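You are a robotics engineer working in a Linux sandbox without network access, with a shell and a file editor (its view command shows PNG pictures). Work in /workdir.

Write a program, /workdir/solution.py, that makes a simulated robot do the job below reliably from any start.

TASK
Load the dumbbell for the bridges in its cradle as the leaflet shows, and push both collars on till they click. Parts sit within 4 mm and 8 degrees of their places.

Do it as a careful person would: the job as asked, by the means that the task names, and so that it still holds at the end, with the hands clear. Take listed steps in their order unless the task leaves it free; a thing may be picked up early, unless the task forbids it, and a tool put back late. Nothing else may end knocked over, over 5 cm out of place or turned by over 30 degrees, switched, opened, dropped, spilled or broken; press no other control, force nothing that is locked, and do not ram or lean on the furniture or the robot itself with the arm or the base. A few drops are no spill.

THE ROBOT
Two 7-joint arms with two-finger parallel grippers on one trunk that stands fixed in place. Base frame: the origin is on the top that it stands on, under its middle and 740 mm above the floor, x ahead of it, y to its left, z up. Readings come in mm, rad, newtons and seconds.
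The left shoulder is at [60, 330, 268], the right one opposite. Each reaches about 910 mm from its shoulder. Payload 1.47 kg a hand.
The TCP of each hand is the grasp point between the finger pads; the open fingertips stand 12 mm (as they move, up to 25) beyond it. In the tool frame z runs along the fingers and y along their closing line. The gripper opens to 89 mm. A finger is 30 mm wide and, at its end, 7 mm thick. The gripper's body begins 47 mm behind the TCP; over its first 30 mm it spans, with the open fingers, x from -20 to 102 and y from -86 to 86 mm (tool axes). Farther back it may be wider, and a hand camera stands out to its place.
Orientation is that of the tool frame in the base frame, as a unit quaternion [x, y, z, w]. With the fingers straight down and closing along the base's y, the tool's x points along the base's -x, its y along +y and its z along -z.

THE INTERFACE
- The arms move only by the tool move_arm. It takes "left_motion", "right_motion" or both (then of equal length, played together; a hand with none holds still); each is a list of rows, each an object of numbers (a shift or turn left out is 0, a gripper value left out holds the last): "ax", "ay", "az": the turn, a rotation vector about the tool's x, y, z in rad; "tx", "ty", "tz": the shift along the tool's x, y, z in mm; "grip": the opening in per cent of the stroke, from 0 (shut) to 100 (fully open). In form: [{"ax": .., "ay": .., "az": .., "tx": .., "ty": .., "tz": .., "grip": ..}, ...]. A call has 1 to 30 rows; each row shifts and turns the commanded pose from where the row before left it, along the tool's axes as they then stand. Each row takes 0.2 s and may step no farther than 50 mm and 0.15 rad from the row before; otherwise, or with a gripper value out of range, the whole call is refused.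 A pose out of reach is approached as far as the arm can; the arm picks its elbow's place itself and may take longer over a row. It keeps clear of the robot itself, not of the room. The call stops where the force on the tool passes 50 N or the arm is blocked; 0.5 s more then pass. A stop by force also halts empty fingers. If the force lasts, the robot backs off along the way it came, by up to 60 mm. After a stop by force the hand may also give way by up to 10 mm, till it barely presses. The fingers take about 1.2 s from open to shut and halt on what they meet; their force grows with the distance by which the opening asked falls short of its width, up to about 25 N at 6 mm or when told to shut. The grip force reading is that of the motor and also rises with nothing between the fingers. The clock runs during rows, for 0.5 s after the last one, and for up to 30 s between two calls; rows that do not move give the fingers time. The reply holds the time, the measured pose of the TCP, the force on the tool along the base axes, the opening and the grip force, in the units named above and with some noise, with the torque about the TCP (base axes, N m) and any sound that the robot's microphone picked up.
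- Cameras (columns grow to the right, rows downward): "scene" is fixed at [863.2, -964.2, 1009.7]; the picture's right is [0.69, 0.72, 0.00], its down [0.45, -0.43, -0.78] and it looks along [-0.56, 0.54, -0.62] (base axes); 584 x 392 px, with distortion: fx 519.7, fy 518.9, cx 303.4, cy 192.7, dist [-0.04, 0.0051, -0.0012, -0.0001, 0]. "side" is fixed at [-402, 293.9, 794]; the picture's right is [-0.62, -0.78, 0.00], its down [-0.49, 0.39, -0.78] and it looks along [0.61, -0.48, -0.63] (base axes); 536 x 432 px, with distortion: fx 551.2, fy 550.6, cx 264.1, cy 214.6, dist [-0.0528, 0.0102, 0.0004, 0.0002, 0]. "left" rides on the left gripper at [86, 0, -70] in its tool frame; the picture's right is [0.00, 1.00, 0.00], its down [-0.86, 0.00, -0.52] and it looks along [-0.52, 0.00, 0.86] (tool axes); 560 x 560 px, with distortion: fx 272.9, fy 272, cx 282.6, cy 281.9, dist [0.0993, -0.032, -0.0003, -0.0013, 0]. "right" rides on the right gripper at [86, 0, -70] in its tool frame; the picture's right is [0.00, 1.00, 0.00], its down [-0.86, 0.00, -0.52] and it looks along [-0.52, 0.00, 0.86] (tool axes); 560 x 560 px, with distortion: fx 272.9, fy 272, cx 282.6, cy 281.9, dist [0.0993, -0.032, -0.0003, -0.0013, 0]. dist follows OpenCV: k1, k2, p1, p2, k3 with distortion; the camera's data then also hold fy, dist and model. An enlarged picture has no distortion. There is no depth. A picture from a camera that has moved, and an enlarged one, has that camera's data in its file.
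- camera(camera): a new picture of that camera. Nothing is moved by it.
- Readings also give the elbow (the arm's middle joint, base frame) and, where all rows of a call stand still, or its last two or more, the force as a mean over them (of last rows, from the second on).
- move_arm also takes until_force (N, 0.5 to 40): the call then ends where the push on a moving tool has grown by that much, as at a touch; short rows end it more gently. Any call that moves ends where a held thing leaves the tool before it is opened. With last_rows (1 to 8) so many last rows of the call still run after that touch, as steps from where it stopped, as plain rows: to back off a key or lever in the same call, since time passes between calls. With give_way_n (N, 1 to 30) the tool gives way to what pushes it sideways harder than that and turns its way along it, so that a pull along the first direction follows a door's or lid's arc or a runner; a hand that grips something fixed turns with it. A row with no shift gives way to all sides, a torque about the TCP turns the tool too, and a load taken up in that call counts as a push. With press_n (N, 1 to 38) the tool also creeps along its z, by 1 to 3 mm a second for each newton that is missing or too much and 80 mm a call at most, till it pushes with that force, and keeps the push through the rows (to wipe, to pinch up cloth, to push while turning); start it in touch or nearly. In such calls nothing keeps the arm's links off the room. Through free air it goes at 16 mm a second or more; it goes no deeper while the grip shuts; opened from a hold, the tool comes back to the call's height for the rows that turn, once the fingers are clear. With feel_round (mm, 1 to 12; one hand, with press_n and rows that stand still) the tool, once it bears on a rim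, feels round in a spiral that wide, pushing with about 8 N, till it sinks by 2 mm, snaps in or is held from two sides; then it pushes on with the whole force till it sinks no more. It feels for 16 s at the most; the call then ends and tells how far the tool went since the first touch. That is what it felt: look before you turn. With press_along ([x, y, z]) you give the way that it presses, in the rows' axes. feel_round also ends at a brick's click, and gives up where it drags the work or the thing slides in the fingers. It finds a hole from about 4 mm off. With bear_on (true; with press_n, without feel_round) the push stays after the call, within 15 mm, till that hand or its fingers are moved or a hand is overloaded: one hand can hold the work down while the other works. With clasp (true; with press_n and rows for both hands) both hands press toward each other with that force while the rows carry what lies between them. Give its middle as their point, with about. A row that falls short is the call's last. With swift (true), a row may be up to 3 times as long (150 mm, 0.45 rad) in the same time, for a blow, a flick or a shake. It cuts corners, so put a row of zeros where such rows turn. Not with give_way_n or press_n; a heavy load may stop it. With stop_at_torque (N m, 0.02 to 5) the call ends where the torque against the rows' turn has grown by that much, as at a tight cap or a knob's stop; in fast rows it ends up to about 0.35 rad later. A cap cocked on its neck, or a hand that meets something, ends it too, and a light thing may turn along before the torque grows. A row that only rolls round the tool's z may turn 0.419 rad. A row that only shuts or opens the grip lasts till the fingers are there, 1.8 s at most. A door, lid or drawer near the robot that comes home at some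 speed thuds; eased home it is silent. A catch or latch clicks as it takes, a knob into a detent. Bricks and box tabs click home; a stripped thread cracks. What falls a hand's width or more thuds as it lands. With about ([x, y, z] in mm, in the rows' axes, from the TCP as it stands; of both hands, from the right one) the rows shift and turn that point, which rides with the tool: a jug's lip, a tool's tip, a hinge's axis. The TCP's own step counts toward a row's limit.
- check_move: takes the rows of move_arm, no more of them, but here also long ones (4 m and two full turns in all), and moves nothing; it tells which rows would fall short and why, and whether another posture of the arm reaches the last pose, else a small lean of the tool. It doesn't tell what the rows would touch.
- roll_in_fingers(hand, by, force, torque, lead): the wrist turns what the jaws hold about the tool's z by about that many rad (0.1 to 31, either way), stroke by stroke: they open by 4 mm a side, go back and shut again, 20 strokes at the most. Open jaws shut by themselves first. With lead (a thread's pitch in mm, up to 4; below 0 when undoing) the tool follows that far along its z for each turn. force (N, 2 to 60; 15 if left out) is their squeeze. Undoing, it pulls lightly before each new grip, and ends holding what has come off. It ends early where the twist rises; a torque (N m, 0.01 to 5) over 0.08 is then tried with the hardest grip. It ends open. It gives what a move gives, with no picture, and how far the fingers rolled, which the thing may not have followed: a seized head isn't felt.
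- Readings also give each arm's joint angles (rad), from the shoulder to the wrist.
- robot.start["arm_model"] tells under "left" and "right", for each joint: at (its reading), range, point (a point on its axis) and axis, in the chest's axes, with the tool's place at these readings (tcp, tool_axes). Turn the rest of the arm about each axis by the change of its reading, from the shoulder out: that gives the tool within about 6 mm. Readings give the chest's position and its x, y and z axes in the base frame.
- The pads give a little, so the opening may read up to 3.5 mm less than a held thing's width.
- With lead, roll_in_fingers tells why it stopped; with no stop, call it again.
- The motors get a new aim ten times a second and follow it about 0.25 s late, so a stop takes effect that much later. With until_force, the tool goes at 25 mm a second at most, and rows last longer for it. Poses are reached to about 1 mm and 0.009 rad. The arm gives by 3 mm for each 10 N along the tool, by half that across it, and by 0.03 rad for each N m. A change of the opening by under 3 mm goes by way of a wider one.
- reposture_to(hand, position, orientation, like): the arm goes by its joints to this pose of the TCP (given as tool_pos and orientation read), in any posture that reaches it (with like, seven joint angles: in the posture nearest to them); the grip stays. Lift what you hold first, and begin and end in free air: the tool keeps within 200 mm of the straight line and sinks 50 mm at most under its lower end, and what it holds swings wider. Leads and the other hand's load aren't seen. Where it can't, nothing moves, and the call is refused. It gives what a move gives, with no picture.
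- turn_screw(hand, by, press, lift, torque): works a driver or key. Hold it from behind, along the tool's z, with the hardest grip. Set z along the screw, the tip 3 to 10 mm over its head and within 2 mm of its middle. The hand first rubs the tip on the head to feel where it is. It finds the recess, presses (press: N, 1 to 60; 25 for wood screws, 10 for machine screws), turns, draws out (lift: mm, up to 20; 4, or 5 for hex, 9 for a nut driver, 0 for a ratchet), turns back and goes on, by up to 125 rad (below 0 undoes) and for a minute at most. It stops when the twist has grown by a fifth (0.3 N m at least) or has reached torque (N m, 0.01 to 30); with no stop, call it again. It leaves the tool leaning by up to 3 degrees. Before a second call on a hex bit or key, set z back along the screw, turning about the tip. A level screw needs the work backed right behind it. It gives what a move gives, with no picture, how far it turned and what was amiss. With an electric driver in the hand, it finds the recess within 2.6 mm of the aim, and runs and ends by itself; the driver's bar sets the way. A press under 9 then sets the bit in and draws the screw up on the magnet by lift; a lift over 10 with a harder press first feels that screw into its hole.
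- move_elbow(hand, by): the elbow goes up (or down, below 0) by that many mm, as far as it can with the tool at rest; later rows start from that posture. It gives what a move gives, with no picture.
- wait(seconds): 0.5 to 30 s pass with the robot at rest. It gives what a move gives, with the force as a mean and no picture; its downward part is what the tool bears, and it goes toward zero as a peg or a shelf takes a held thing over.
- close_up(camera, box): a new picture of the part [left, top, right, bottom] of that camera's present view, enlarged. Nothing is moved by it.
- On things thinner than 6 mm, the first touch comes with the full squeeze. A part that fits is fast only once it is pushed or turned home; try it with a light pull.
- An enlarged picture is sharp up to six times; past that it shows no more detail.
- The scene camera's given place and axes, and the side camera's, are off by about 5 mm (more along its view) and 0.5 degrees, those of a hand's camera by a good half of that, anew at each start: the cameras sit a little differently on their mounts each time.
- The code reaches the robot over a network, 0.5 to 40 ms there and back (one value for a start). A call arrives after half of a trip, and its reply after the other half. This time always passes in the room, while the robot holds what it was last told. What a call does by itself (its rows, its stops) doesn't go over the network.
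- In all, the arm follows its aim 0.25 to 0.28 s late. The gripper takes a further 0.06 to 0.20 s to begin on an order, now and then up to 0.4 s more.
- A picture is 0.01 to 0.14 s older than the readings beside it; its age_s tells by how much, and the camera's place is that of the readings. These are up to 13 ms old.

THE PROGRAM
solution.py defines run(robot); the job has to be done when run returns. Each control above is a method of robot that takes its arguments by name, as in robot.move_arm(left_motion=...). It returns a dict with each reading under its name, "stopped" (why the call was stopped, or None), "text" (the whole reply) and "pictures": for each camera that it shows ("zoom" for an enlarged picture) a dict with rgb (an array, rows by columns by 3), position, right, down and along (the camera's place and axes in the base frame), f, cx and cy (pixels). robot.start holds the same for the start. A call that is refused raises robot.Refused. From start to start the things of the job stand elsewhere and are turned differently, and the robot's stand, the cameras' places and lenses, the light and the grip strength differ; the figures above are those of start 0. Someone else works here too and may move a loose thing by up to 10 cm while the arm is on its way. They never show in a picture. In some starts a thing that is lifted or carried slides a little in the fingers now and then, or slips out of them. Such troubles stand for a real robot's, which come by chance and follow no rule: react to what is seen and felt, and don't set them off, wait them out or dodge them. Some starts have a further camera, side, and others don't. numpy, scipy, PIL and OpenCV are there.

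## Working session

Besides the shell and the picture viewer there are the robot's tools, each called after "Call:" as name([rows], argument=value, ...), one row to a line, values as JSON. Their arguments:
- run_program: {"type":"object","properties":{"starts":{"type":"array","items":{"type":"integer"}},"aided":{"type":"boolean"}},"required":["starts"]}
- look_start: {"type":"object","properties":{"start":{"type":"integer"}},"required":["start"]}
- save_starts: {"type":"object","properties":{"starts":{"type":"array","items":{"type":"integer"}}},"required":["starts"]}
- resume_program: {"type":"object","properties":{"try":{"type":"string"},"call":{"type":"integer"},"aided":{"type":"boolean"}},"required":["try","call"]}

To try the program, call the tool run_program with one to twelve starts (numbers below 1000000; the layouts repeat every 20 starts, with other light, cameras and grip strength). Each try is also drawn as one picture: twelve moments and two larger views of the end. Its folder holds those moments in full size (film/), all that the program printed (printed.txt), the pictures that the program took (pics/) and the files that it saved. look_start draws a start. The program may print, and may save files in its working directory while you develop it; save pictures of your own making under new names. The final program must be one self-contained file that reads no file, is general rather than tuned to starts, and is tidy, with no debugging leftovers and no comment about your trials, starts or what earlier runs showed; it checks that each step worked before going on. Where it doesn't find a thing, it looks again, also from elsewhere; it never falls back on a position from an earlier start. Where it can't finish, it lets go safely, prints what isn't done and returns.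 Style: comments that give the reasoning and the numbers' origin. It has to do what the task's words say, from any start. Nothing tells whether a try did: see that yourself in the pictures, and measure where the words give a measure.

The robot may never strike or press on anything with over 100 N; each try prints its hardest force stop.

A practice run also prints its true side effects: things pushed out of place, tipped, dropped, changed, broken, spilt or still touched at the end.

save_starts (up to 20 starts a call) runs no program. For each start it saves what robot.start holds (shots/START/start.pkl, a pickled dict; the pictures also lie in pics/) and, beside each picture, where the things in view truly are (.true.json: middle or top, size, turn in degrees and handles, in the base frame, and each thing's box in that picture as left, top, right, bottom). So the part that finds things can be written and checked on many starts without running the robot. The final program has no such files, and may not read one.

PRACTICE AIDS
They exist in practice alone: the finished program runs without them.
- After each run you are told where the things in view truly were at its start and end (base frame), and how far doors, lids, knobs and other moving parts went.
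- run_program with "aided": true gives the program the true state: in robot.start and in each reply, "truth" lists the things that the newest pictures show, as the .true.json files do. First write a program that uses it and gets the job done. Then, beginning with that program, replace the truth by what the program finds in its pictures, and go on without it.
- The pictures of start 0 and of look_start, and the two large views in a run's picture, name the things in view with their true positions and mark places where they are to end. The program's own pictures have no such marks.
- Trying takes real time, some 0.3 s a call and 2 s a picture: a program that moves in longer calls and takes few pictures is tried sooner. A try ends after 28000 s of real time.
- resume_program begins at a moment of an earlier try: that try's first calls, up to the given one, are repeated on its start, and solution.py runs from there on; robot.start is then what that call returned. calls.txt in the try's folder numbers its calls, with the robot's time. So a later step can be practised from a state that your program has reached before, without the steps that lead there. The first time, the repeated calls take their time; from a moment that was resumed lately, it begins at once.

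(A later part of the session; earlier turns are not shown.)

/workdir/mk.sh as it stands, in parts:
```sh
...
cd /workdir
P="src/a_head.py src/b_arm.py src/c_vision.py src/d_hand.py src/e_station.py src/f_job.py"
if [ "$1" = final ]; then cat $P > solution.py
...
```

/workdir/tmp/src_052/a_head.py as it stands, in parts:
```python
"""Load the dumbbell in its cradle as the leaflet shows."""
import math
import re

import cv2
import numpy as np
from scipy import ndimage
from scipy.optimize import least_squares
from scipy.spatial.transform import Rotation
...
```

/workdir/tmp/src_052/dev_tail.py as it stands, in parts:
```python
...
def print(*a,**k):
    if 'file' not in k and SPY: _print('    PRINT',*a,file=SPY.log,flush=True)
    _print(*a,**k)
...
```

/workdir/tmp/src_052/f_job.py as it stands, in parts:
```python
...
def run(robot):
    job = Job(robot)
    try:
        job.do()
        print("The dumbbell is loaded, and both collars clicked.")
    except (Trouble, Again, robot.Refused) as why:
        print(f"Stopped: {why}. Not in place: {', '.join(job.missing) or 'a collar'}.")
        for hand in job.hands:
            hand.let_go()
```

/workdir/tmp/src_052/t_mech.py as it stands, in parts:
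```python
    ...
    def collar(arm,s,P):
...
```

View /workdir/tmp/a.png

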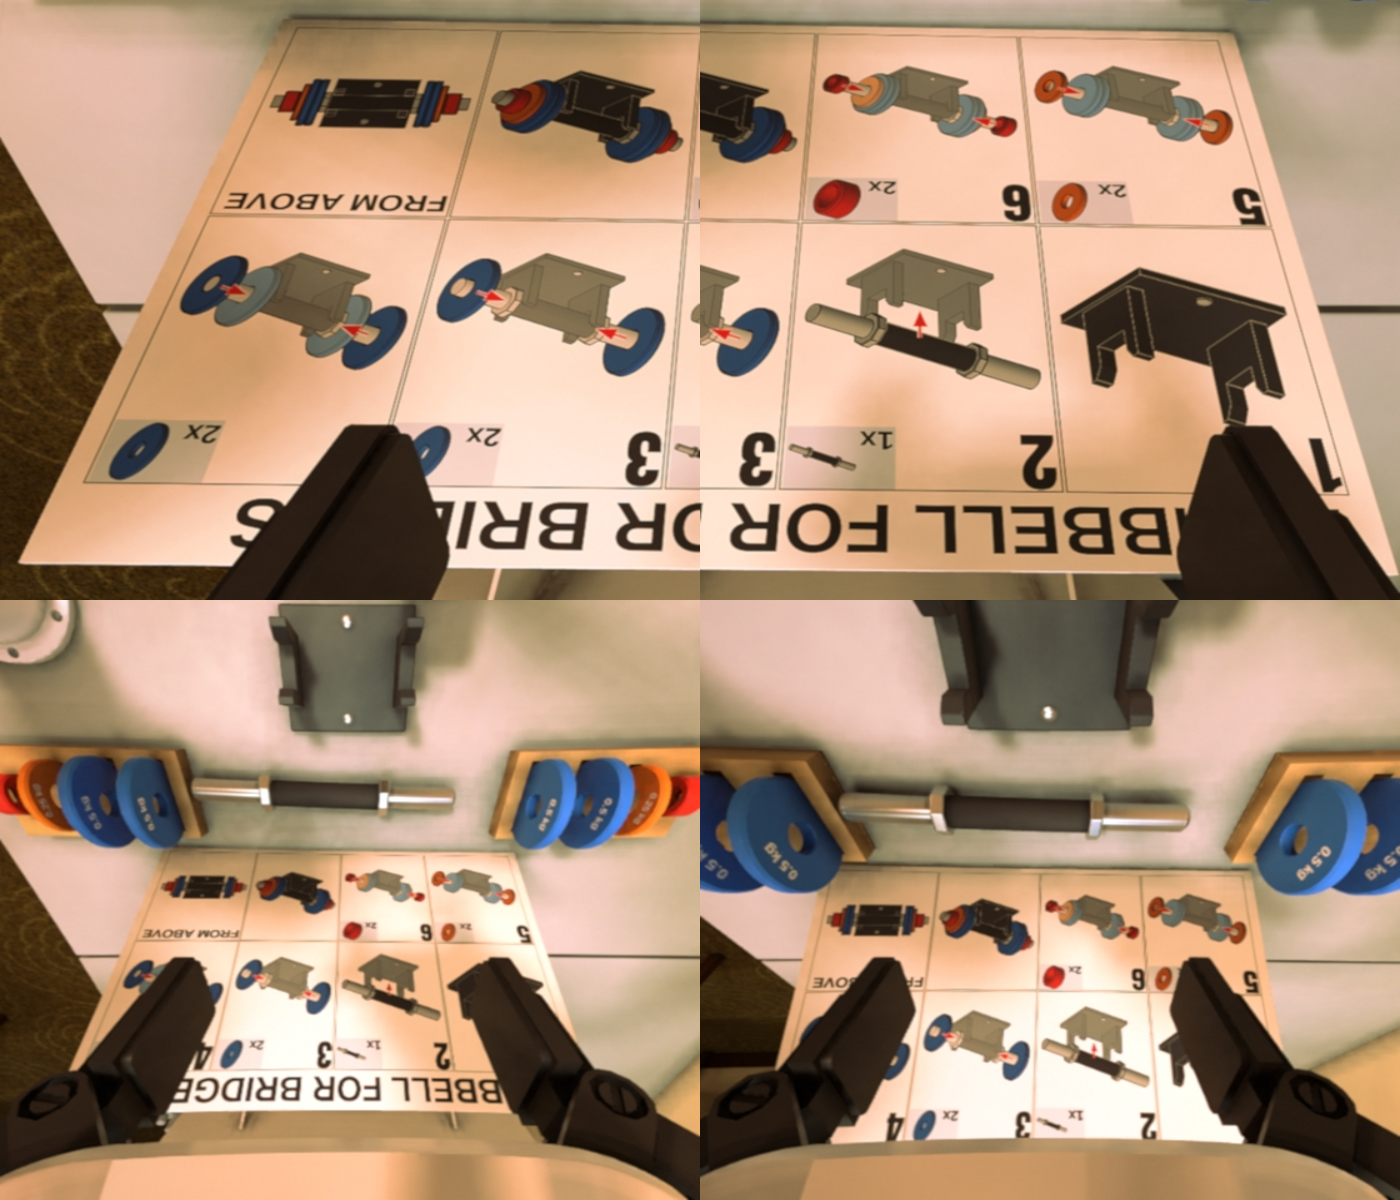

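```bash
cd /workdir; python - <<'E'
import cv2,numpy as np,glob
fs=['shots/%d/pics/000_left.png'%i for i in (0,4,7,12,15,19)]
ims=[cv2.rotate(cv2.imread(f),cv2.ROTATE_180) for f in fs]
ims=[cv2.resize(i,(520,520)) for i in ims]
cv2.imwrite('tmp/a.png',np.vstack([np.hstack(ims[:3]),np.hstack(ims[3:])]))
E
```

```text
(no output)
```

View /workdir/tmp/a.png

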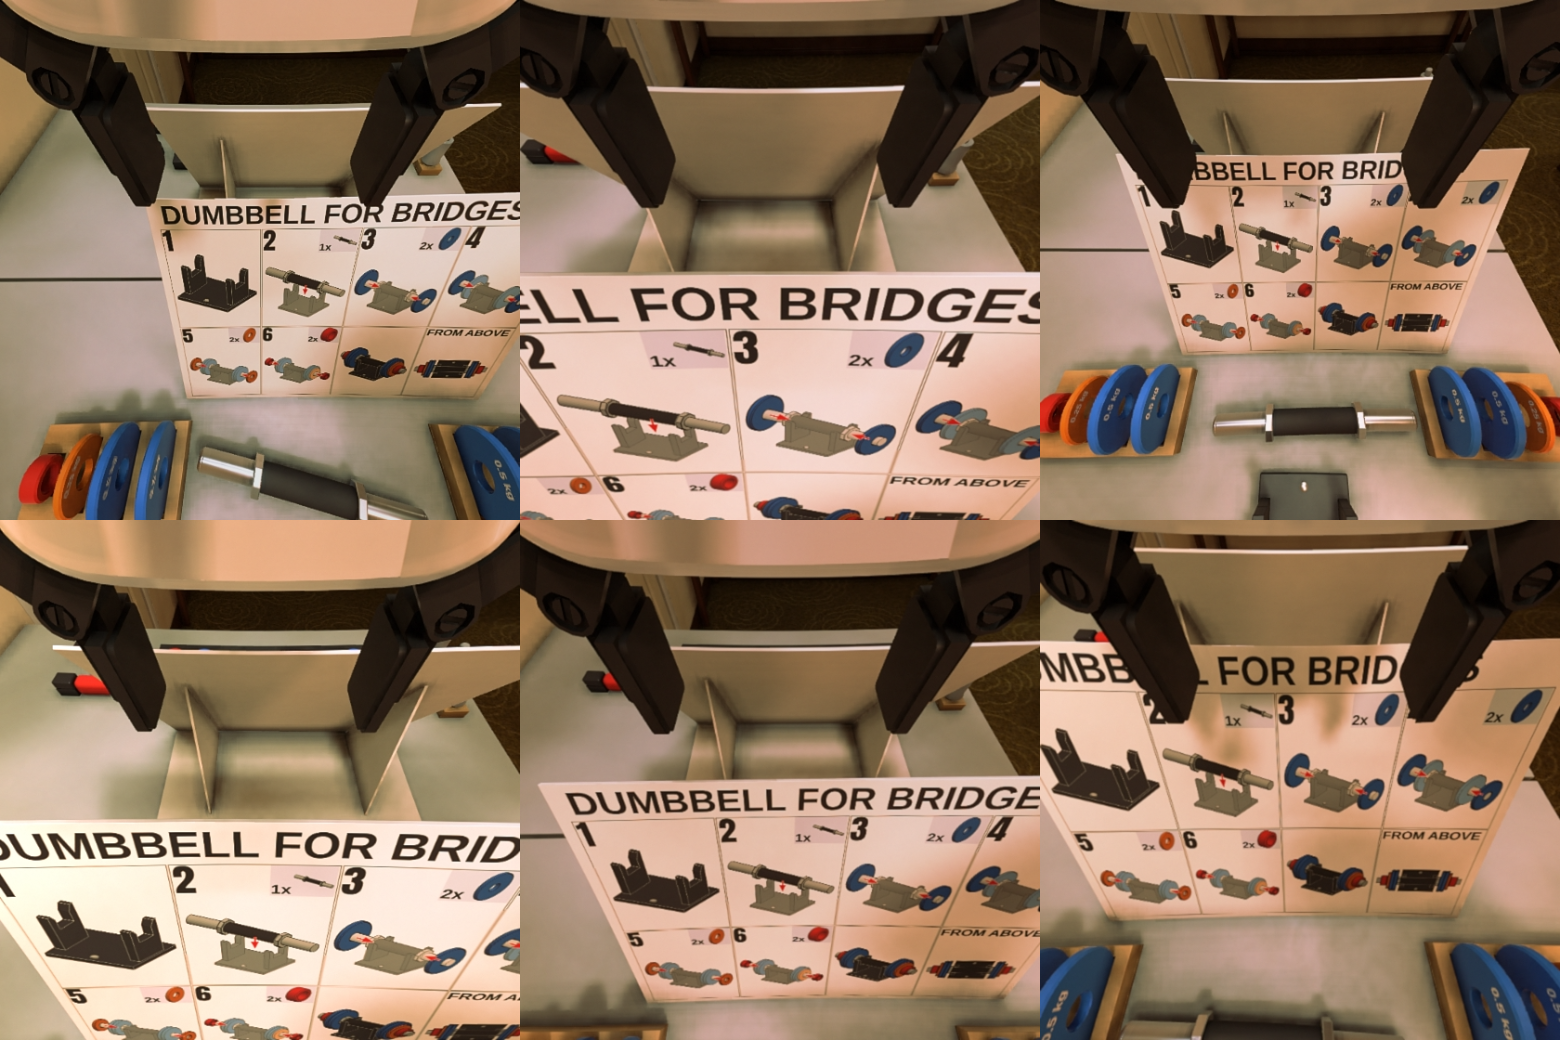

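```bash
cd /workdir; python - <<'E'
s=open('src/a_head.py').read()
s=s.replace('"""Load the dumbbell in its cradle as the leaflet shows."""','''"""Load the dumbbell in its cradle as the leaflet shows.

The hand cameras find the cradle, the bar and the parts, by fitting their shapes to the pictures.
The left hand seats the bar. Then the hands take turns, so that the bar stays in balance, and each
loads its side: two large plates, a small one and the collar. Every part is looked at in the
fingers, threaded on by feel and pushed home. One that slips out is looked for and picked up again.
Lengths are in mm; p is a place and R a turn (its columns are the axes), in the base frame.
"""''')
open('src/a_head.py','w').write(s)
s=open('src/f_job.py').read()
s=s.replace('''    except (Trouble, Again, robot.Refused) as why:
        print(f"Stopped''','''    except Exception as why:  # whatever the reason, the hands must end empty and clear
        print(f"Stopped''')
open('src/f_job.py','w').write(s)
E
./mk.sh src/dev_drop.py
```

```text
1329 solution.py
```

Call:
run_program(starts=[460,461,462,464,465,468,469,471,474,477], aided=true)

```text
start 460: the program ran to its end; ended at 971 s after 630 calls; force stops 0; side effects: none; picture: runs/053_start460/film.png
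truly, at the start (base frame, mm): dumbbell bar middle [228.0, -86.0, 20.0], turned 168.0 degrees; large weight plate middle [248.0, 86.0, 53.0], turned 180.0 degrees; large weight plate middle [248.0, 132.0, 53.0], turned 180.0 degrees; small weight plate middle [247.0, 178.0, 43.0], turned 180.0 degrees; large weight plate middle [247.0, -286.0, 53.0], turned 180.0 degrees; large weight plate middle [247.0, -332.0, 53.0], turned 180.0 degrees; small weight plate middle [243.0, -378.0, 43.0], turned 0.0 degrees; lock collar middle [243.0, 224.0, 37.0], turned 180.0 degrees; lock collar middle [243.0, -424.0, 37.0], turned 0.0 degrees; leaflet middle [419.0, -132.0, 133.0], turned -89.0 degrees; leaflet middle [671.0, -100.0, 133.0], turned 90.0 degrees
truly, at the end (base frame, mm): dumbbell bar middle [124.0, -99.0, 62.0], turned 180.0 degrees; large weight plate middle [124.0, -28.0, 60.0], turned 180.0 degrees; large weight plate middle [124.0, -17.0, 60.0], turned 180.0 degrees; small weight plate middle [124.0, -7.0, 60.0], turned 180.0 degrees; large weight plate middle [124.0, -170.0, 61.0], turned -180.0 degrees; large weight plate middle [124.0, -181.0, 61.0], turned -180.0 degrees; small weight plate middle [124.0, -191.0, 60.0], turned -180.0 degrees; lock collar middle [243.0, 224.0, 37.0], turned 180.0 degrees; lock collar middle [60.0, -256.0, 21.0], turned 178.0 degrees; leaflet middle [419.0, -132.0, 133.0], turned -89.0 degrees
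the right large plate at 70 mm: it slipped out of the fingers
the right large plate at 81 mm: it slipped out of the fingers
the right large plate at 81 mm: the large plate first had to be moved to where it can be gripped
the left small plate at 91 mm: it slid down to the fingertips
the right small plate at 91 mm: it slipped out of the fingers
the right collar at 106 mm: it slid down to the fingertips
the right collar at 106 mm: the collar first had to be moved to where it can be gripped
the right collar at 106 mm: it slipped out of the fingers
the right collar at 106 mm: the collar first had to be moved to where it can be gripped
the right collar at 106 mm: it slipped out of the fingers
Stopped: the collar is where the fingers have no room. Not in place: the left collar at 106 mm, the right collar at 106 mm.
calls 630 maxW 377

start 461: the program ran to its end; ended at 928 s after 624 calls; force stops 0; side effects: none; picture: runs/053_start461/film.png
truly, at the start (base frame, mm): dumbbell bar middle [240.0, -74.0, 20.0], turned 178.0 degrees; large weight plate middle [248.0, 136.0, 53.0], turned 180.0 degrees; large weight plate middle [248.0, 182.0, 53.0], turned 180.0 degrees; small weight plate middle [247.0, 228.0, 43.0], turned 180.0 degrees; large weight plate middle [247.0, -236.0, 53.0], turned 180.0 degrees; large weight plate middle [247.0, -282.0, 53.0], turned 180.0 degrees; small weight plate middle [243.0, -328.0, 43.0], turned 0.0 degrees; lock collar middle [243.0, 274.0, 37.0], turned 180.0 degrees; lock collar middle [243.0, -374.0, 37.0], turned 0.0 degrees; leaflet middle [415.0, -61.0, 133.0], turned -91.0 degrees; leaflet middle [671.0, -50.0, 133.0], turned 90.0 degrees
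truly, at the end (base frame, mm): dumbbell bar middle [124.0, -49.0, 62.0], turned 180.0 degrees; large weight plate middle [124.0, 21.0, 60.0], turned 180.0 degrees; large weight plate middle [124.0, 32.0, 61.0], turned 180.0 degrees; small weight plate middle [124.0, 42.0, 60.0], turned 0.0 degrees; large weight plate middle [124.0, -120.0, 60.0], turned -180.0 degrees; large weight plate middle [124.0, -131.0, 60.0], turned -180.0 degrees; small weight plate middle [124.0, -141.0, 61.0], turned -179.0 degrees; lock collar middle [124.0, 59.0, 62.0], turned 180.0 degrees; lock collar middle [124.0, -157.0, 62.0], turned 180.0 degrees; leaflet middle [415.0, -61.0, 133.0], turned -91.0 degrees
the right large plate at 70 mm: it slid down to the fingertips
the right large plate at 81 mm: it slid down to the fingertips
the left small plate at 91 mm: it slid down to the fingertips
the right collar at 106 mm: it slipped out of the fingers
the left collar at 106 mm: it slid down to the fingertips
the left collar at 106 mm: it slid down to the fingertips
the left collar at 106 mm: it slid down to the fingertips
The dumbbell is loaded, and both collars clicked.
calls 624 maxW 369

start 462: the program ran to its end; ended at 928 s after 598 calls; force stops 0; side effects: none; picture: runs/053_start462/film.png
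truly, at the start (base frame, mm): dumbbell bar middle [241.0, -37.0, 20.0], turned -168.0 degrees; large weight plate middle [248.0, 136.0, 53.0], turned 180.0 degrees; large weight plate middle [248.0, 182.0, 53.0], turned -180.0 degrees; small weight plate middle [247.0, 228.0, 43.0], turned 180.0 degrees; large weight plate middle [248.0, -236.0, 53.0], turned 180.0 degrees; large weight plate middle [248.0, -282.0, 53.0], turned 180.0 degrees; small weight plate middle [243.0, -328.0, 43.0], turned 0.0 degrees; lock collar middle [243.0, 274.0, 37.0], turned 180.0 degrees; lock collar middle [243.0, -374.0, 37.0], turned 0.0 degrees; leaflet middle [416.0, -50.0, 133.0], turned -90.0 degrees; leaflet middle [671.0, -50.0, 133.0], turned 90.0 degrees
truly, at the end (base frame, mm): dumbbell bar middle [124.0, -50.0, 62.0], turned 180.0 degrees; large weight plate middle [124.0, 21.0, 60.0], turned 180.0 degrees; large weight plate middle [125.0, 32.0, 60.0], turned 0.0 degrees; small weight plate middle [124.0, 42.0, 60.0], turned 180.0 degrees; large weight plate middle [125.0, -120.0, 60.0], turned -180.0 degrees; large weight plate middle [124.0, -131.0, 61.0], turned -180.0 degrees; small weight plate middle [124.0, -141.0, 61.0], turned 180.0 degrees; lock collar middle [124.0, 58.0, 62.0], turned 0.0 degrees; lock collar middle [124.0, -157.0, 62.0], turned 0.0 degrees; leaflet middle [416.0, -50.0, 133.0], turned -90.0 degrees
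the left large plate at 81 mm: it slid down to the fingertips
the right small plate at 91 mm: it slipped out of the fingers
the right collar at 106 mm: it slipped out of the fingers
the right collar at 106 mm: the collar first had to be moved to where it can be gripped
the right collar at 106 mm: the collar first had to be moved to where it can be gripped
the right collar at 106 mm: the collar first had to be moved to where it can be gripped
The dumbbell is loaded, and both collars clicked.
calls 598 maxW 371

start 464: the program ran to its end; ended at 841 s after 551 calls; force stops 0; side effects: none; picture: runs/053_start464/film.png
truly, at the start (base frame, mm): dumbbell bar middle [272.0, 7.0, 20.0], turned -175.0 degrees; large weight plate middle [248.0, 186.0, 53.0], turned 180.0 degrees; large weight plate middle [248.0, 232.0, 53.0], turned -180.0 degrees; small weight plate middle [247.0, 278.0, 43.0], turned 180.0 degrees; large weight plate middle [248.0, -186.0, 53.0], turned 180.0 degrees; large weight plate middle [248.0, -232.0, 53.0], turned 180.0 degrees; small weight plate middle [243.0, -278.0, 43.0], turned 0.0 degrees; lock collar middle [243.0, 324.0, 37.0], turned 180.0 degrees; lock collar middle [243.0, -324.0, 37.0], turned 0.0 degrees; leaflet middle [416.0, 0.0, 133.0], turned -90.0 degrees; leaflet middle [671.0, 0.0, 133.0], turned 90.0 degrees
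truly, at the end (base frame, mm): dumbbell bar middle [124.0, 0.0, 62.0], turned -180.0 degrees; large weight plate middle [124.0, 71.0, 61.0], turned 0.0 degrees; large weight plate middle [124.0, 82.0, 61.0], turned -180.0 degrees; small weight plate middle [124.0, 92.0, 60.0], turned 180.0 degrees; large weight plate middle [124.0, -70.0, 60.0], turned -180.0 degrees; large weight plate middle [124.0, -81.0, 60.0], turned -180.0 degrees; small weight plate middle [124.0, -91.0, 60.0], turned 0.0 degrees; lock collar middle [124.0, 108.0, 62.0], turned 0.0 degrees; lock collar middle [124.0, -108.0, 62.0], turned 0.0 degrees; leaflet middle [416.0, 0.0, 133.0], turned -90.0 degrees
the left large plate at 70 mm: it slid down to the fingertips
the left large plate at 81 mm: it slid down to the fingertips
the right small plate at 91 mm: it slipped out of the fingers
the right small plate at 91 mm: the small plate first had to be moved to where it can be gripped
the right collar at 106 mm: it slipped out of the fingers
The dumbbell is loaded, and both collars clicked.
calls 551 maxW 399

start 465: the program ran to its end; ended at 297 s after 188 calls; force stops 0; side effects: none; picture: runs/053_start465/film.png
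truly, at the start (base frame, mm): dumbbell bar middle [221.0, -78.0, 20.0], turned -173.0 degrees; large weight plate middle [248.0, 136.0, 53.0], turned 180.0 degrees; large weight plate middle [248.0, 182.0, 53.0], turned 180.0 degrees; small weight plate middle [247.0, 228.0, 43.0], turned 180.0 degrees; large weight plate middle [247.0, -236.0, 53.0], turned 180.0 degrees; large weight plate middle [247.0, -282.0, 53.0], turned 180.0 degrees; small weight plate middle [243.0, -328.0, 43.0], turned 0.0 degrees; lock collar middle [243.0, 274.0, 37.0], turned 180.0 degrees; lock collar middle [243.0, -374.0, 37.0], turned 0.0 degrees; leaflet middle [416.0, -50.0, 133.0], turned -90.0 degrees; leaflet middle [671.0, -50.0, 133.0], turned 90.0 degrees
truly, at the end (base frame, mm): dumbbell bar middle [178.0, -62.0, 23.0], turned -12.0 degrees; large weight plate middle [248.0, 136.0, 53.0], turned 180.0 degrees; large weight plate middle [248.0, 182.0, 53.0], turned 180.0 degrees; small weight plate middle [247.0, 228.0, 43.0], turned 180.0 degrees; large weight plate middle [247.0, -236.0, 53.0], turned 180.0 degrees; large weight plate middle [247.0, -282.0, 53.0], turned 180.0 degrees; small weight plate middle [243.0, -328.0, 43.0], turned 0.0 degrees; lock collar middle [243.0, 274.0, 37.0], turned 180.0 degrees; lock collar middle [243.0, -374.0, 37.0], turned 0.0 degrees; leaflet middle [416.0, -50.0, 133.0], turned -90.0 degrees
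the bar: it slipped out of the fingers
the bar: it slipped out of the fingers
the bar: the fingers did not close on it
the bar: the fingers did not close on it
the bar: the fingers did not close on it
the bar: the fingers did not close on it
the bar: the fingers did not close on it
the bar: the fingers did not close on it
Stopped: 8 attempts at the bar failed. Not in place: the bar, the left large plate at 70 mm, the right large plate at 70 mm, the left large plate at 81 mm, the right large plate at 81 mm, the left small plate at 91 mm, the right small plate at 91 mm, the left collar at 106 mm, the right collar at 106 mm.
calls 188 maxW 371

start 468: the program ran to its end; ended at 1024 s after 661 calls; force stops 0; side effects: none; picture: runs/053_start468/film.png
truly, at the start (base frame, mm): dumbbell bar middle [268.0, -14.0, 20.0], turned -176.0 degrees; large weight plate middle [248.0, 186.0, 53.0], turned 180.0 degrees; large weight plate middle [248.0, 232.0, 53.0], turned 180.0 degrees; small weight plate middle [247.0, 278.0, 43.0], turned 180.0 degrees; large weight plate middle [248.0, -186.0, 53.0], turned 180.0 degrees; large weight plate middle [247.0, -232.0, 53.0], turned 180.0 degrees; small weight plate middle [243.0, -278.0, 43.0], turned 0.0 degrees; lock collar middle [243.0, 324.0, 37.0], turned 180.0 degrees; lock collar middle [243.0, -324.0, 37.0], turned 0.0 degrees; leaflet middle [416.0, 18.0, 133.0], turned -91.0 degrees; leaflet middle [671.0, 0.0, 133.0], turned 90.0 degrees
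truly, at the end (base frame, mm): dumbbell bar middle [124.0, 0.0, 62.0], turned 180.0 degrees; large weight plate middle [125.0, 71.0, 60.0], turned 180.0 degrees; large weight plate middle [125.0, 82.0, 60.0], turned 180.0 degrees; small weight plate middle [124.0, 92.0, 60.0], turned 180.0 degrees; large weight plate middle [125.0, -70.0, 61.0], turned 180.0 degrees; large weight plate middle [124.0, -81.0, 60.0], turned 180.0 degrees; small weight plate middle [124.0, -91.0, 61.0], turned 180.0 degrees; lock collar middle [125.0, 108.0, 62.0], turned 180.0 degrees; lock collar middle [124.0, -107.0, 62.0], turned 0.0 degrees; leaflet middle [416.0, 18.0, 133.0], turned -91.0 degrees
the left large plate at 81 mm: it slipped out of the fingers
the right collar at 106 mm: it slipped out of the fingers
the right collar at 106 mm: the collar first had to be moved to where it can be gripped
the right collar at 106 mm: it slipped out of the fingers
the left collar at 106 mm: it slid down to the fingertips
the left collar at 106 mm: the arm cannot get there
the left collar at 106 mm: the collar first had to be moved to where it can be gripped
the left collar at 106 mm: the collar first had to be moved to where it can be gripped
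the left collar at 106 mm: the collar first had to be moved to where it can be gripped
The dumbbell is loaded, and both collars clicked.
calls 661 maxW 399

start 469: the program ran to its end; ended at 892 s after 591 calls; force stops 0; side effects: none; picture: runs/053_start469/film.png
truly, at the start (base frame, mm): dumbbell bar middle [236.0, -44.0, 20.0], turned 176.0 degrees; large weight plate middle [248.0, 136.0, 53.0], turned 180.0 degrees; large weight plate middle [248.0, 182.0, 53.0], turned -180.0 degrees; small weight plate middle [247.0, 228.0, 43.0], turned 180.0 degrees; large weight plate middle [248.0, -236.0, 53.0], turned 180.0 degrees; large weight plate middle [248.0, -282.0, 53.0], turned 180.0 degrees; small weight plate middle [243.0, -328.0, 43.0], turned 0.0 degrees; lock collar middle [243.0, 274.0, 37.0], turned 180.0 degrees; lock collar middle [243.0, -374.0, 37.0], turned 0.0 degrees; leaflet middle [413.0, -34.0, 133.0], turned -91.0 degrees; leaflet middle [671.0, -50.0, 133.0], turned 90.0 degrees
truly, at the end (base frame, mm): dumbbell bar middle [124.0, -48.0, 62.0], turned -180.0 degrees; large weight plate middle [124.0, 22.0, 60.0], turned -180.0 degrees; large weight plate middle [124.0, 33.0, 61.0], turned -180.0 degrees; small weight plate middle [124.0, 43.0, 60.0], turned -180.0 degrees; large weight plate middle [124.0, -119.0, 60.0], turned -180.0 degrees; large weight plate middle [124.0, -130.0, 61.0], turned 0.0 degrees; small weight plate middle [124.0, -140.0, 60.0], turned 0.0 degrees; lock collar middle [124.0, 59.0, 62.0], turned 0.0 degrees; lock collar middle [124.0, -156.0, 62.0], turned 0.0 degrees; leaflet middle [413.0, -34.0, 133.0], turned -91.0 degrees
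the right large plate at 70 mm: it slipped out of the fingers
the right large plate at 81 mm: it slipped out of the fingers
the left large plate at 81 mm: it slid down to the fingertips
the right small plate at 91 mm: it is askew in the fingers
the right small plate at 91 mm: the small plate first had to be moved to where it can be gripped
the right collar at 106 mm: it slid down to the fingertips
The dumbbell is loaded, and both collars clicked.
calls 591 maxW 370

start 471: the program ran to its end; ended at 926 s after 634 calls; force stops 0; side effects: none; picture: runs/053_start471/film.png
truly, at the start (base frame, mm): dumbbell bar middle [234.0, 34.0, 20.0], turned -164.0 degrees; large weight plate middle [248.0, 186.0, 53.0], turned 180.0 degrees; large weight plate middle [248.0, 232.0, 53.0], turned -180.0 degrees; small weight plate middle [247.0, 278.0, 43.0], turned 180.0 degrees; large weight plate middle [248.0, -186.0, 53.0], turned 180.0 degrees; large weight plate middle [248.0, -232.0, 53.0], turned 180.0 degrees; small weight plate middle [243.0, -278.0, 43.0], turned 0.0 degrees; lock collar middle [243.0, 324.0, 37.0], turned 180.0 degrees; lock collar middle [243.0, -324.0, 37.0], turned 0.0 degrees; leaflet middle [416.0, 0.0, 133.0], turned -90.0 degrees; leaflet middle [671.0, 0.0, 133.0], turned 90.0 degrees
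truly, at the end (base frame, mm): dumbbell bar middle [125.0, 1.0, 62.0], turned 0.0 degrees; large weight plate middle [125.0, 72.0, 61.0], turned 0.0 degrees; large weight plate middle [125.0, 83.0, 61.0], turned 180.0 degrees; small weight plate middle [125.0, 93.0, 60.0], turned 180.0 degrees; large weight plate middle [125.0, -69.0, 60.0], turned 180.0 degrees; large weight plate middle [124.0, -80.0, 60.0], turned 180.0 degrees; small weight plate middle [124.0, -90.0, 60.0], turned 0.0 degrees; lock collar middle [125.0, 109.0, 62.0], turned 180.0 degrees; lock collar middle [124.0, -106.0, 62.0], turned 180.0 degrees; leaflet middle [417.0, 0.0, 133.0], turned -90.0 degrees
the bar: it slipped out of the fingers
the left large plate at 70 mm: it slipped out of the fingers
the left large plate at 81 mm: it slipped out of the fingers
the left small plate at 91 mm: it slipped out of the fingers
the right small plate at 91 mm: it slipped out of the fingers
the left collar at 106 mm: it slipped out of the fingers
the left collar at 106 mm: the collar first had to be moved to where it can be gripped
The dumbbell is loaded, and both collars clicked.
calls 634 maxW 400

start 474: the program ran to its end; ended at 1057 s after 706 calls; force stops 0; side effects: none; picture: runs/053_start474/film.png
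truly, at the start (base frame, mm): dumbbell bar middle [248.0, -19.0, 20.0], turned -170.0 degrees; large weight plate middle [248.0, 186.0, 53.0], turned 180.0 degrees; large weight plate middle [248.0, 232.0, 53.0], turned -180.0 degrees; small weight plate middle [247.0, 278.0, 43.0], turned 180.0 degrees; large weight plate middle [248.0, -186.0, 53.0], turned 180.0 degrees; large weight plate middle [248.0, -232.0, 53.0], turned 180.0 degrees; small weight plate middle [243.0, -278.0, 43.0], turned 0.0 degrees; lock collar middle [243.0, 324.0, 37.0], turned 180.0 degrees; lock collar middle [243.0, -324.0, 37.0], turned 0.0 degrees; leaflet middle [412.0, -23.0, 133.0], turned -91.0 degrees; leaflet middle [671.0, 0.0, 133.0], turned 90.0 degrees
truly, at the end (base frame, mm): dumbbell bar middle [124.0, 1.0, 62.0], turned 0.0 degrees; large weight plate middle [125.0, 71.0, 60.0], turned 180.0 degrees; large weight plate middle [125.0, 82.0, 60.0], turned 180.0 degrees; small weight plate middle [125.0, 92.0, 61.0], turned 0.0 degrees; large weight plate middle [124.0, -70.0, 60.0], turned 180.0 degrees; large weight plate middle [124.0, -81.0, 61.0], turned 0.0 degrees; small weight plate middle [124.0, -91.0, 61.0], turned 0.0 degrees; lock collar middle [243.0, 324.0, 37.0], turned -180.0 degrees; lock collar middle [294.0, -111.0, 21.0], turned 0.0 degrees; leaflet middle [419.0, -22.0, 133.0], turned -90.0 degrees; leaflet middle [671.0, 0.0, 133.0], turned 90.0 degrees
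the bar: it slipped out of the fingers
the left large plate at 81 mm: it slid down to the fingertips
the left small plate at 91 mm: it slipped out of the fingers
the left small plate at 91 mm: it slipped out of the fingers
the right collar at 106 mm: it slipped out of the fingers
the right collar at 106 mm: the collar first had to be moved to where it can be gripped
the right collar at 106 mm: it slid down to the fingertips
the right collar at 106 mm: it slipped out of the fingers
the right collar at 106 mm: the collar first had to be moved to where it can be gripped
the right collar at 106 mm: it slipped out of the fingers
the right collar at 106 mm: the fingers met something on their way in
the right collar at 106 mm: the fingers met something on their way in
Stopped: 8 attempts at the right collar at 106 mm failed. Not in place: the left collar at 106 mm, the right collar at 106 mm.
calls 706 maxW 400

start 477: the program ran to its end; ended at 1008 s after 663 calls; force stops 0; side effects: none; picture: runs/053_start477/film.png
truly, at the start (base frame, mm): dumbbell bar middle [221.0, -67.0, 20.0], turned -161.0 degrees; large weight plate middle [248.0, 86.0, 53.0], turned 180.0 degrees; large weight plate middle [248.0, 132.0, 53.0], turned -180.0 degrees; small weight plate middle [247.0, 178.0, 43.0], turned 180.0 degrees; large weight plate middle [248.0, -286.0, 53.0], turned 180.0 degrees; large weight plate middle [248.0, -332.0, 53.0], turned 180.0 degrees; small weight plate middle [243.0, -378.0, 43.0], turned 0.0 degrees; lock collar middle [243.0, 224.0, 37.0], turned 180.0 degrees; lock collar middle [243.0, -424.0, 37.0], turned 0.0 degrees; leaflet middle [418.0, -86.0, 133.0], turned -91.0 degrees
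truly, at the end (base frame, mm): dumbbell bar middle [124.0, -100.0, 62.0], turned -180.0 degrees; large weight plate middle [124.0, -29.0, 60.0], turned -180.0 degrees; large weight plate middle [124.0, -18.0, 60.0], turned 0.0 degrees; small weight plate middle [124.0, -8.0, 60.0], turned -180.0 degrees; large weight plate middle [124.0, -171.0, 60.0], turned -180.0 degrees; large weight plate middle [124.0, -182.0, 60.0], turned -180.0 degrees; small weight plate middle [124.0, -192.0, 60.0], turned 0.0 degrees; lock collar middle [124.0, 8.0, 62.0], turned 0.0 degrees; lock collar middle [125.0, -208.0, 62.0], turned 0.0 degrees; leaflet middle [419.0, -87.0, 133.0], turned -91.0 degrees
the left large plate at 70 mm: it slid down to the fingertips
the right large plate at 70 mm: it slid down to the fingertips
the right large plate at 81 mm: it slipped out of the fingers
the left large plate at 81 mm: it slipped out of the fingers
the right small plate at 91 mm: it slipped out of the fingers
the right collar at 106 mm: it slipped out of the fingers
the right collar at 106 mm: the collar first had to be moved to where it can be gripped
the right collar at 106 mm: it slipped out of the fingers
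the right collar at 106 mm: the collar first had to be moved to where it can be gripped
The dumbbell is loaded, and both collars clicked.
calls 663 maxW 379
```

```bash
cd /workdir; awk '/^[0-9]+ /{n=$1} /DROP|PRINT|FIT find_bar|BARHELD/{print n,$0}' runs/053_start465/log.txt | cut -c1-220 | head -24; echo; awk '/^[0-9]+ /{n=$1} /DROP|PRINT|FIT locate/{print n,$0}' runs/053_start474/log.txt | cut -c1-200 | tail -22; echo;  awk '/^[0-9]+ /{n=$1} /DROP|PRINT|FIT locate/{print n,$0}' runs/053_start460/log.txt | cut -c1-200 | tail -14
```

```text
43     FIT find_bar v9 [222.86 -78.    20.5 ] moved [-0.75 -1.86  0.  ] axis [-0.13  0.99  0.  ] share 0.88 [('dumbbell', [221.0, -78.0, 20.0], -173.0, 90)]
47     FIT find_bar v10 [221.68 -78.74  20.5 ] moved [-1.18 -0.74  0.  ] axis [-0.13  0.99  0.  ] share 0.85 [('dumbbell', [221.0, -78.0, 20.0], -173.0, 90)]
55     BARHELD [-0.02 -0.    9.5 ] [-0.77  0.    9.5 ] [220.09 -78.28  20.4 ] [[220.0, -79.0, 20.0]]
60 DROP left 30 at [207. -63. 113.] [('dumbbell', 192, -66, 20, -10, 90)]
60     PRINT the bar: it slipped out of the fingers
66     FIT find_bar v12 [193.39 -66.86  20.5 ] moved [-2.22 -2.71  0.  ] axis [0.17 0.99 0.  ] share 0.71 [('dumbbell', [192.0, -66.0, 20.0], -10.0, 90)]
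70     FIT find_bar v13 [192.36 -66.84  20.5 ] moved [-1.03  0.02  0.  ] axis [0.18 0.98 0.  ] share 0.67 [('dumbbell', [192.0, -66.0, 20.0], -10.0, 90)]
78     BARHELD [ 0.52  0.   16.12] [-0.98  0.   16.12] [192.85 -65.39  20.46] [[193.0, -66.0, 20.0]]
79     PRINT the bar: it slipped out of the fingers
86     FIT find_bar v15 [178.23 -63.74  20.5 ] moved [-1.37  0.4   0.  ] axis [0.23 0.97 0.  ] share 0.83 [('dumbbell', [178.0, -64.0, 23.0], -13.0, 89)]
90     FIT find_bar v16 [178.12 -63.25  20.5 ] moved [-0.11  0.49  0.  ] axis [0.23 0.97 0.  ] share 0.57 [('dumbbell', [178.0, -64.0, 23.0], -13.0, 89)]
97     PRINT the bar: the fingers did not close on it
104     FIT find_bar v17 [177.9  -63.38  20.5 ] moved [-1.71  0.76  0.  ] axis [0.23 0.97 0.  ] share 0.82 [('dumbbell', [177.0, -63.0, 23.0], -13.0, 89)]
108     FIT find_bar v18 [177.76 -62.59  20.5 ] moved [-0.14  0.79  0.  ] axis [0.23 0.97 0.  ] share 0.60 [('dumbbell', [177.0, -63.0, 23.0], -13.0, 89)]
114     PRINT the bar: the fingers did not close on it
121     FIT find_bar v19 [178.26 -63.25  20.5 ] moved [-1.34  0.89  0.  ] axis [0.23 0.97 0.  ] share 0.82 [('dumbbell', [178.0, -63.0, 23.0], -12.0, 89)]
125     FIT find_bar v20 [177.88 -62.49  20.5 ] moved [-0.39  0.77  0.  ] axis [0.23 0.97 0.  ] share 0.57 [('dumbbell', [178.0, -63.0, 23.0], -12.0, 89)]
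131     PRINT the bar: the fingers did not close on it
138     FIT find_bar v21 [178.02 -62.94  20.5 ] moved [-1.58  1.21  0.  ] axis [0.23 0.97 0.  ] share 0.81 [('dumbbell', [178.0, -63.0, 23.0], -12.0, 89)]
142     FIT find_bar v22 [178.1  -62.04  20.5 ] moved [0.08 0.9  0.  ] axis [0.23 0.97 0.  ] share 0.59 [('dumbbell', [178.0, -63.0, 23.0], -12.0, 89)]
148     PRINT the bar: the fingers did not close on it
155     FIT find_bar v23 [178.19 -62.44  20.5 ] moved [-1.42  1.7   0.  ] axis [0.23 0.97 0.  ] share 0.81 [('dumbbell', [178.0, -63.0, 23.0], -12.0, 89)]
159     FIT find_bar v24 [177.95 -61.7   20.5 ] moved [-0.23  0.75  0.  ] axis [0.23 0.97 0.  ] share 0.61 [('dumbbell', [178.0, -63.0, 23.0], -12.0, 89)]
164     PRINT the bar: the fingers did not close on it

338     PRINT the left small plate at 91 mm: it slipped out of the fingers
352     FIT locate v50 [197.6  267.72  62.67] moved [0.03 1.   0.67] axis [-0.02  1.   -0.  ] share 0.93 [('small', [198.0, 268.0, 63.0], 1.0, 90)]
480     PRINT the right collar at 106 mm: it slipped out of the fingers
495     FIT locate v67 [ 137.43 -189.31   10.03] moved [ 1.32 -0.08  2.03] axis [0.02 0.01 1.  ] share 0.97 [('lock', [138.0, -190.0, 10.0], 70.0, 180)]
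518     PRINT the right collar at 106 mm: the collar first had to be moved to where it can be gripped
533     FIT locate v72 [ 241.75 -110.8    20.68] moved [ 0.89 -0.04  0.68] axis [ 0.01  1.   -0.  ] share 1.00 [('lock', [242.0, -111.0, 21.0], -1.0, 90)]
547 DROP right 44 at [ 242. -113.   48.] [('lock', 239, -111, 21, 0, 90)]
550     PRINT the right collar at 106 mm: it slid down to the fingertips
570     FIT locate v78 [ 239.91 -110.32   20.9 ] moved [ 0.36 -0.77  0.9 ] axis [-0.  1. -0.] share 1.00 [('lock', [240.0, -110.0, 21.0], 0.0, 90)]
589 DROP right 44 at [ 138. -153.   72.] [('lock', 133, -212, 10, -61, 180)]
589     PRINT the right collar at 106 mm: it slipped out of the fingers
604     FIT locate v85 [ 132.53 -211.16    9.41] moved [0.67 1.58 1.41] axis [0.01 0.   1.  ] share 0.97 [('lock', [133.0, -212.0, 10.0], -61.0, 180)]
629     PRINT the right collar at 106 mm: the collar first had to be moved to where it can be gripped
644     FIT locate v90 [ 238.74 -110.28   20.77] moved [ 0.67 -0.18  0.77] axis [0.02 1.   0.  ] share 0.96 [('lock', [239.0, -110.0, 21.0], 179.0, 90)]
655 DROP right 44 at [ 240. -111.   74.] [('lock', 294, -111, 21, 0, 90)]
655     PRINT the right collar at 106 mm: it slipped out of the fingers
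670     FIT locate v95 [ 294.05 -110.41   20.43] moved [-0.36 -0.2   0.43] axis [ 0.01  1.   -0.  ] share 1.00 [('lock', [294.0, -111.0, 21.0], 0.0, 90)]
678     PRINT the right collar at 106 mm: the fingers met something on their way in
693     FIT locate v100 [ 293.97 -110.39   20.7 ] moved [-0.76 -0.79  0.7 ] axis [0.01 1.   0.  ] share 1.00 [('lock', [294.0, -111.0, 21.0], 0.0, 90)]
700     PRINT the right collar at 106 mm: the fingers met something on their way in
702     PRINT Stopped: 8 attempts at the right collar at 106 mm failed. Not in place: the left collar at 106 mm, the right collar at 106 mm.
706     PRINT calls 706 maxW 400

474     PRINT the right collar at 106 mm: it slid down to the fingertips
492     FIT locate v75 [ 246.87 -233.39   13.27] moved [-1.24  0.81 -0.73] axis [-0.02  0.52  0.85] share 0.59 [('lock', [246.0, -235.0, 10.0], -111.0, 0)]
513     PRINT the right collar at 106 mm: the collar first had to be moved to where it can be gripped
528     FIT locate v80 [ 247.65 -230.2    13.59] moved [-1.17  0.88 -0.41] axis [-0.01  0.52  0.86] share 0.60 [('lock', [247.0, -231.0, 10.0], -105.0, 0)]
539 DROP right 44 at [ 247. -221.  101.] [('lock', 268, -196, 10, 44, 180)]
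539     PRINT the right collar at 106 mm: it slipped out of the fingers
554     FIT locate v85 [ 268.18 -195.83    9.55] moved [ 0.69 -0.95 -1.45] axis [ 0.01 -0.01  1.  ] share 0.95 [('lock', [268.0, -196.0, 10.0], 44.0, 180)]
577     PRINT the right collar at 106 mm: the collar first had to be moved to where it can be gripped
592     FIT locate v90 [ 244.32 -212.04   21.54] moved [ 1.36 -0.78  1.54] axis [-0.02  1.    0.  ] share 1.00 [('lock', [244.0, -212.0, 22.0], 1.0, 90)]
611 DROP right 44 at [ 175. -258.   71.] [('lock', 60, -256, 21, 178, 90)]
611     PRINT the right collar at 106 mm: it slipped out of the fingers
626     FIT locate v97 [  58.95 -256.16   20.45] moved [-1.31 -1.03 -2.55] axis [ 0.02  1.   -0.  ] share 0.91 [('lock', [60.0, -256.0, 21.0], 178.0, 90)]
626     PRINT Stopped: the collar is where the fingers have no room. Not in place: the left collar at 106 mm, the right collar at 106 mm.
630     PRINT calls 630 maxW 377
```

```bash
cd /workdir; grep -E '^(7[1-9]|80|9[1-9]|11[0-4]) ' runs/053_start465/log.txt | cut -c1-200; grep -E '^(67[1-9]) ' runs/053_start474/log.txt | cut -c1-220
```

```text
71 107s move l [192.5, -66.4, 130.4] F [0.1, 0.6, 1.1] M [-0.02, 0.02, 0.02] w 45.8 q [ 1.12 -0.03  0.13  2.38  0.01  0.79 -0.51] W315  
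72 109s move l [222.5, -71.6, 105.4] F [0.8, -0.5, -0.2] M [-0.03, 0.01, 0.0] w 45.8 q [ 1.1   0.22 -0.04  2.13  0.32  1.04 -0.89] W270  
73 110s move l [209.6, -69.9, 72.2] F [1.2, -0.4, -0.8] M [0.01, -0.01, 0.01] w 45.8 q [ 1.11  0.26 -0.02  2.19  0.34  0.95 -0.9 ] W257  
74 111s move l [210.7, -70.1, 71.9] F [0.0, 0.5, 0.9] M [0.03, 0.02, -0.02] w 45.8 q [ 1.11  0.26 -0.02  2.19  0.34  0.95 -0.9 ] W257  
75 113s move l [198.9, -67.6, 34.9] F [-0.5, 0.3, -0.8] M [0.0, 0.0, -0.01] w 45.8 q [ 1.11  0.33  0.01  2.23  0.37  0.84 -0.92] W238  
76 114s move l [198.0, -67.4, 35.6] F [-2.2, 0.1, 0.5] M [-0.12, 0.09, -0.01] w 29.7 q [ 1.11  0.32  0.01  2.23  0.37  0.84 -0.92] W238  
77 116s wait l [198.1, -67.4, 35.6] F [-1.8, 0.4, 0.4] M [-0.11, 0.08, 0.01] w 29.7 q [ 1.11  0.32  0.01  2.23  0.37  0.84 -0.92] W239  
78 close_up {'camera': 'left', 'box': [148, 114, 415, 380]}
79 118s move l [198.7, -68.5, 76.2] F [0.2, -0.5, 0.0] M [0.01, -0.01, 0.01] w 0.0 q [ 1.1   0.23  0.01  2.21  0.34  0.94 -0.87] W261 stopped in row 10 (left hand): the held thing left the tool; the c
80 120s move l [198.6, -68.0, 75.6] F [0.1, 0.2, 0.4] M [0.02, -0.05, 0.02] w 10.0 q [ 1.1   0.23  0.01  2.22  0.34  0.94 -0.88] W262  
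91 137s move l [178.4, -63.8, 131.4] F [0.8, 0.0, -0.7] M [0.02, 0.0, -0.04] w 46.0 q [ 1.1  -0.05  0.18  2.4   0.01  0.8  -0.53] W317  
92 138s move l [177.9, -63.2, 105.2] F [-0.3, 0.4, -0.2] M [0.01, 0.0, -0.02] w 46.0 q [ 1.09  0.    0.19  2.43 -0.    0.72 -0.52] W303  
93 139s move l [177.7, -63.7, 70.1] F [0.0, 0.1, 0.9] M [0.01, 0.0, -0.01] w 46.0 q [ 1.09  0.09  0.19  2.45 -0.03  0.61 -0.5 ] W281  
94 140s move l [177.7, -63.6, 70.4] F [0.3, 0.1, -0.7] M [0.0, 0.0, 0.0] w 46.0 q [ 1.09  0.09  0.19  2.45 -0.03  0.61 -0.5 ] W281  
95 141s move l [177.8, -62.9, 69.0] F [0.7, -0.8, -0.9] M [0.01, 0.04, 0.01] w 46.0 q [ 1.09  0.09  0.19  2.45 -0.03  0.6  -0.5 ] W281  
96 143s move l [178.7, -63.1, 31.3] F [0.3, 1.8, 5.6] M [0.0, 0.2, -0.04] w 46.6 q [ 1.09  0.2   0.18  2.46 -0.07  0.49 -0.48] W256  
97 148s move l [174.2, -62.1, 32.4] F [-7.7, 5.8, 11.2] M [0.1, 0.42, 0.25] w 36.1 q [ 1.09  0.19  0.19  2.47 -0.05  0.5  -0.48] W256  
98 150s move l [174.2, -62.0, 32.3] F [0.6, -0.6, 0.0] M [0.0, -0.01, 0.02] w 45.5 q [ 1.08  0.19  0.19  2.47 -0.05  0.5  -0.48] W256  
99 151s move l [180.2, -62.2, 118.2] F [-0.2, 1.1, 0.5] M [0.04, 0.04, 0.01] w 45.5 q [ 1.06 -0.03  0.21  2.42  0.01  0.74 -0.53] W313  
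110 166s move l [177.1, -62.8, 104.2] F [0.4, -0.5, 0.3] M [-0.02, -0.02, -0.01] w 45.5 q [ 1.13  0.    0.15  2.43 -0.    0.71 -0.52] W303  
111 168s move l [178.1, -63.0, 70.5] F [0.0, 0.3, -0.1] M [-0.01, -0.02, -0.02] w 45.5 q [ 1.12  0.09  0.15  2.45 -0.02  0.61 -0.5 ] W281  
112 168s move l [178.1, -62.1, 69.6] F [-0.3, 0.7, -1.0] M [0.01, -0.01, -0.04] w 45.5 q [ 1.12  0.08  0.15  2.46 -0.02  0.6  -0.51] W282  
113 170s move l [178.1, -61.8, 31.3] F [0.8, 3.2, 6.7] M [0.04, 0.13, -0.09] w 45.9 q [ 1.12  0.19  0.15  2.47 -0.06  0.49 -0.48] W255  
114 176s move l [174.4, -61.2, 32.3] F [-8.1, 5.6, 12.7] M [0.29, 0.5, 0.22] w 35.7 q [ 1.11  0.19  0.16  2.47 -0.04  0.5  -0.49] W256  
671 1002s move r [274.7, -78.1, 199.7] F [0.2, -0.2, -0.6] M [-0.01, 0.0, 0.03] w 55.8 q [ 0.8  -0.34 -0.02  2.45  0.13  1.16 -0.84] W335  
672 1007s repo r [289.8, -110.5, 109.4] F [0.2, 0.4, -0.2] M [-0.02, 0.01, 0.01] w 55.8 q [ 0.72 -0.35  0.07  2.77 -0.03  0.68  2.39] W335  
673 1008s wait r [289.8, -110.3, 109.5] F [0.6, -0.4, 0.1] M [0.03, -0.01, -0.03] w 55.8 q [ 0.72 -0.35  0.07  2.77 -0.03  0.68  2.39] W335  
674 close_up {'camera': 'right', 'box': [212, 199, 355, 342]}
675 1009s move r [290.4, -109.5, 73.9] F [0.2, 0.8, 0.8] M [-0.03, 0.0, -0.01] w 55.8 q [ 0.7  -0.23  0.08  2.8  -0.03  0.53  2.39] W335  
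676 1010s move r [290.4, -111.0, 73.4] F [-0.5, 0.4, 0.1] M [0.0, -0.02, 0.0] w 55.8 q [ 0.7  -0.23  0.08  2.81 -0.03  0.53  2.38] W335  
677 1011s move r [290.6, -110.6, 74.6] F [-0.5, 0.3, 0.3] M [0.01, 0.0, 0.01] w 55.8 q [ 0.7  -0.24  0.08  2.81 -0.03  0.53  2.38] W335  
678 1013s move r [293.8, -111.8, 51.0] F [-1.1, -0.2, 0.5] M [0.01, -0.01, -0.03] w 55.8 q [ 0.68 -0.14  0.09  2.81 -0.06  0.43  2.39] W335 stopped in row 6 (right hand): UNTIL; the commanded pose now lies on the row's l
679 1014s move r [293.4, -112.0, 51.9] F [-0.6, -0.2, -0.2] M [0.0, 0.01, -0.04] w 66.1 q [ 0.68 -0.14  0.09  2.81 -0.05  0.43  2.39] W335  
```

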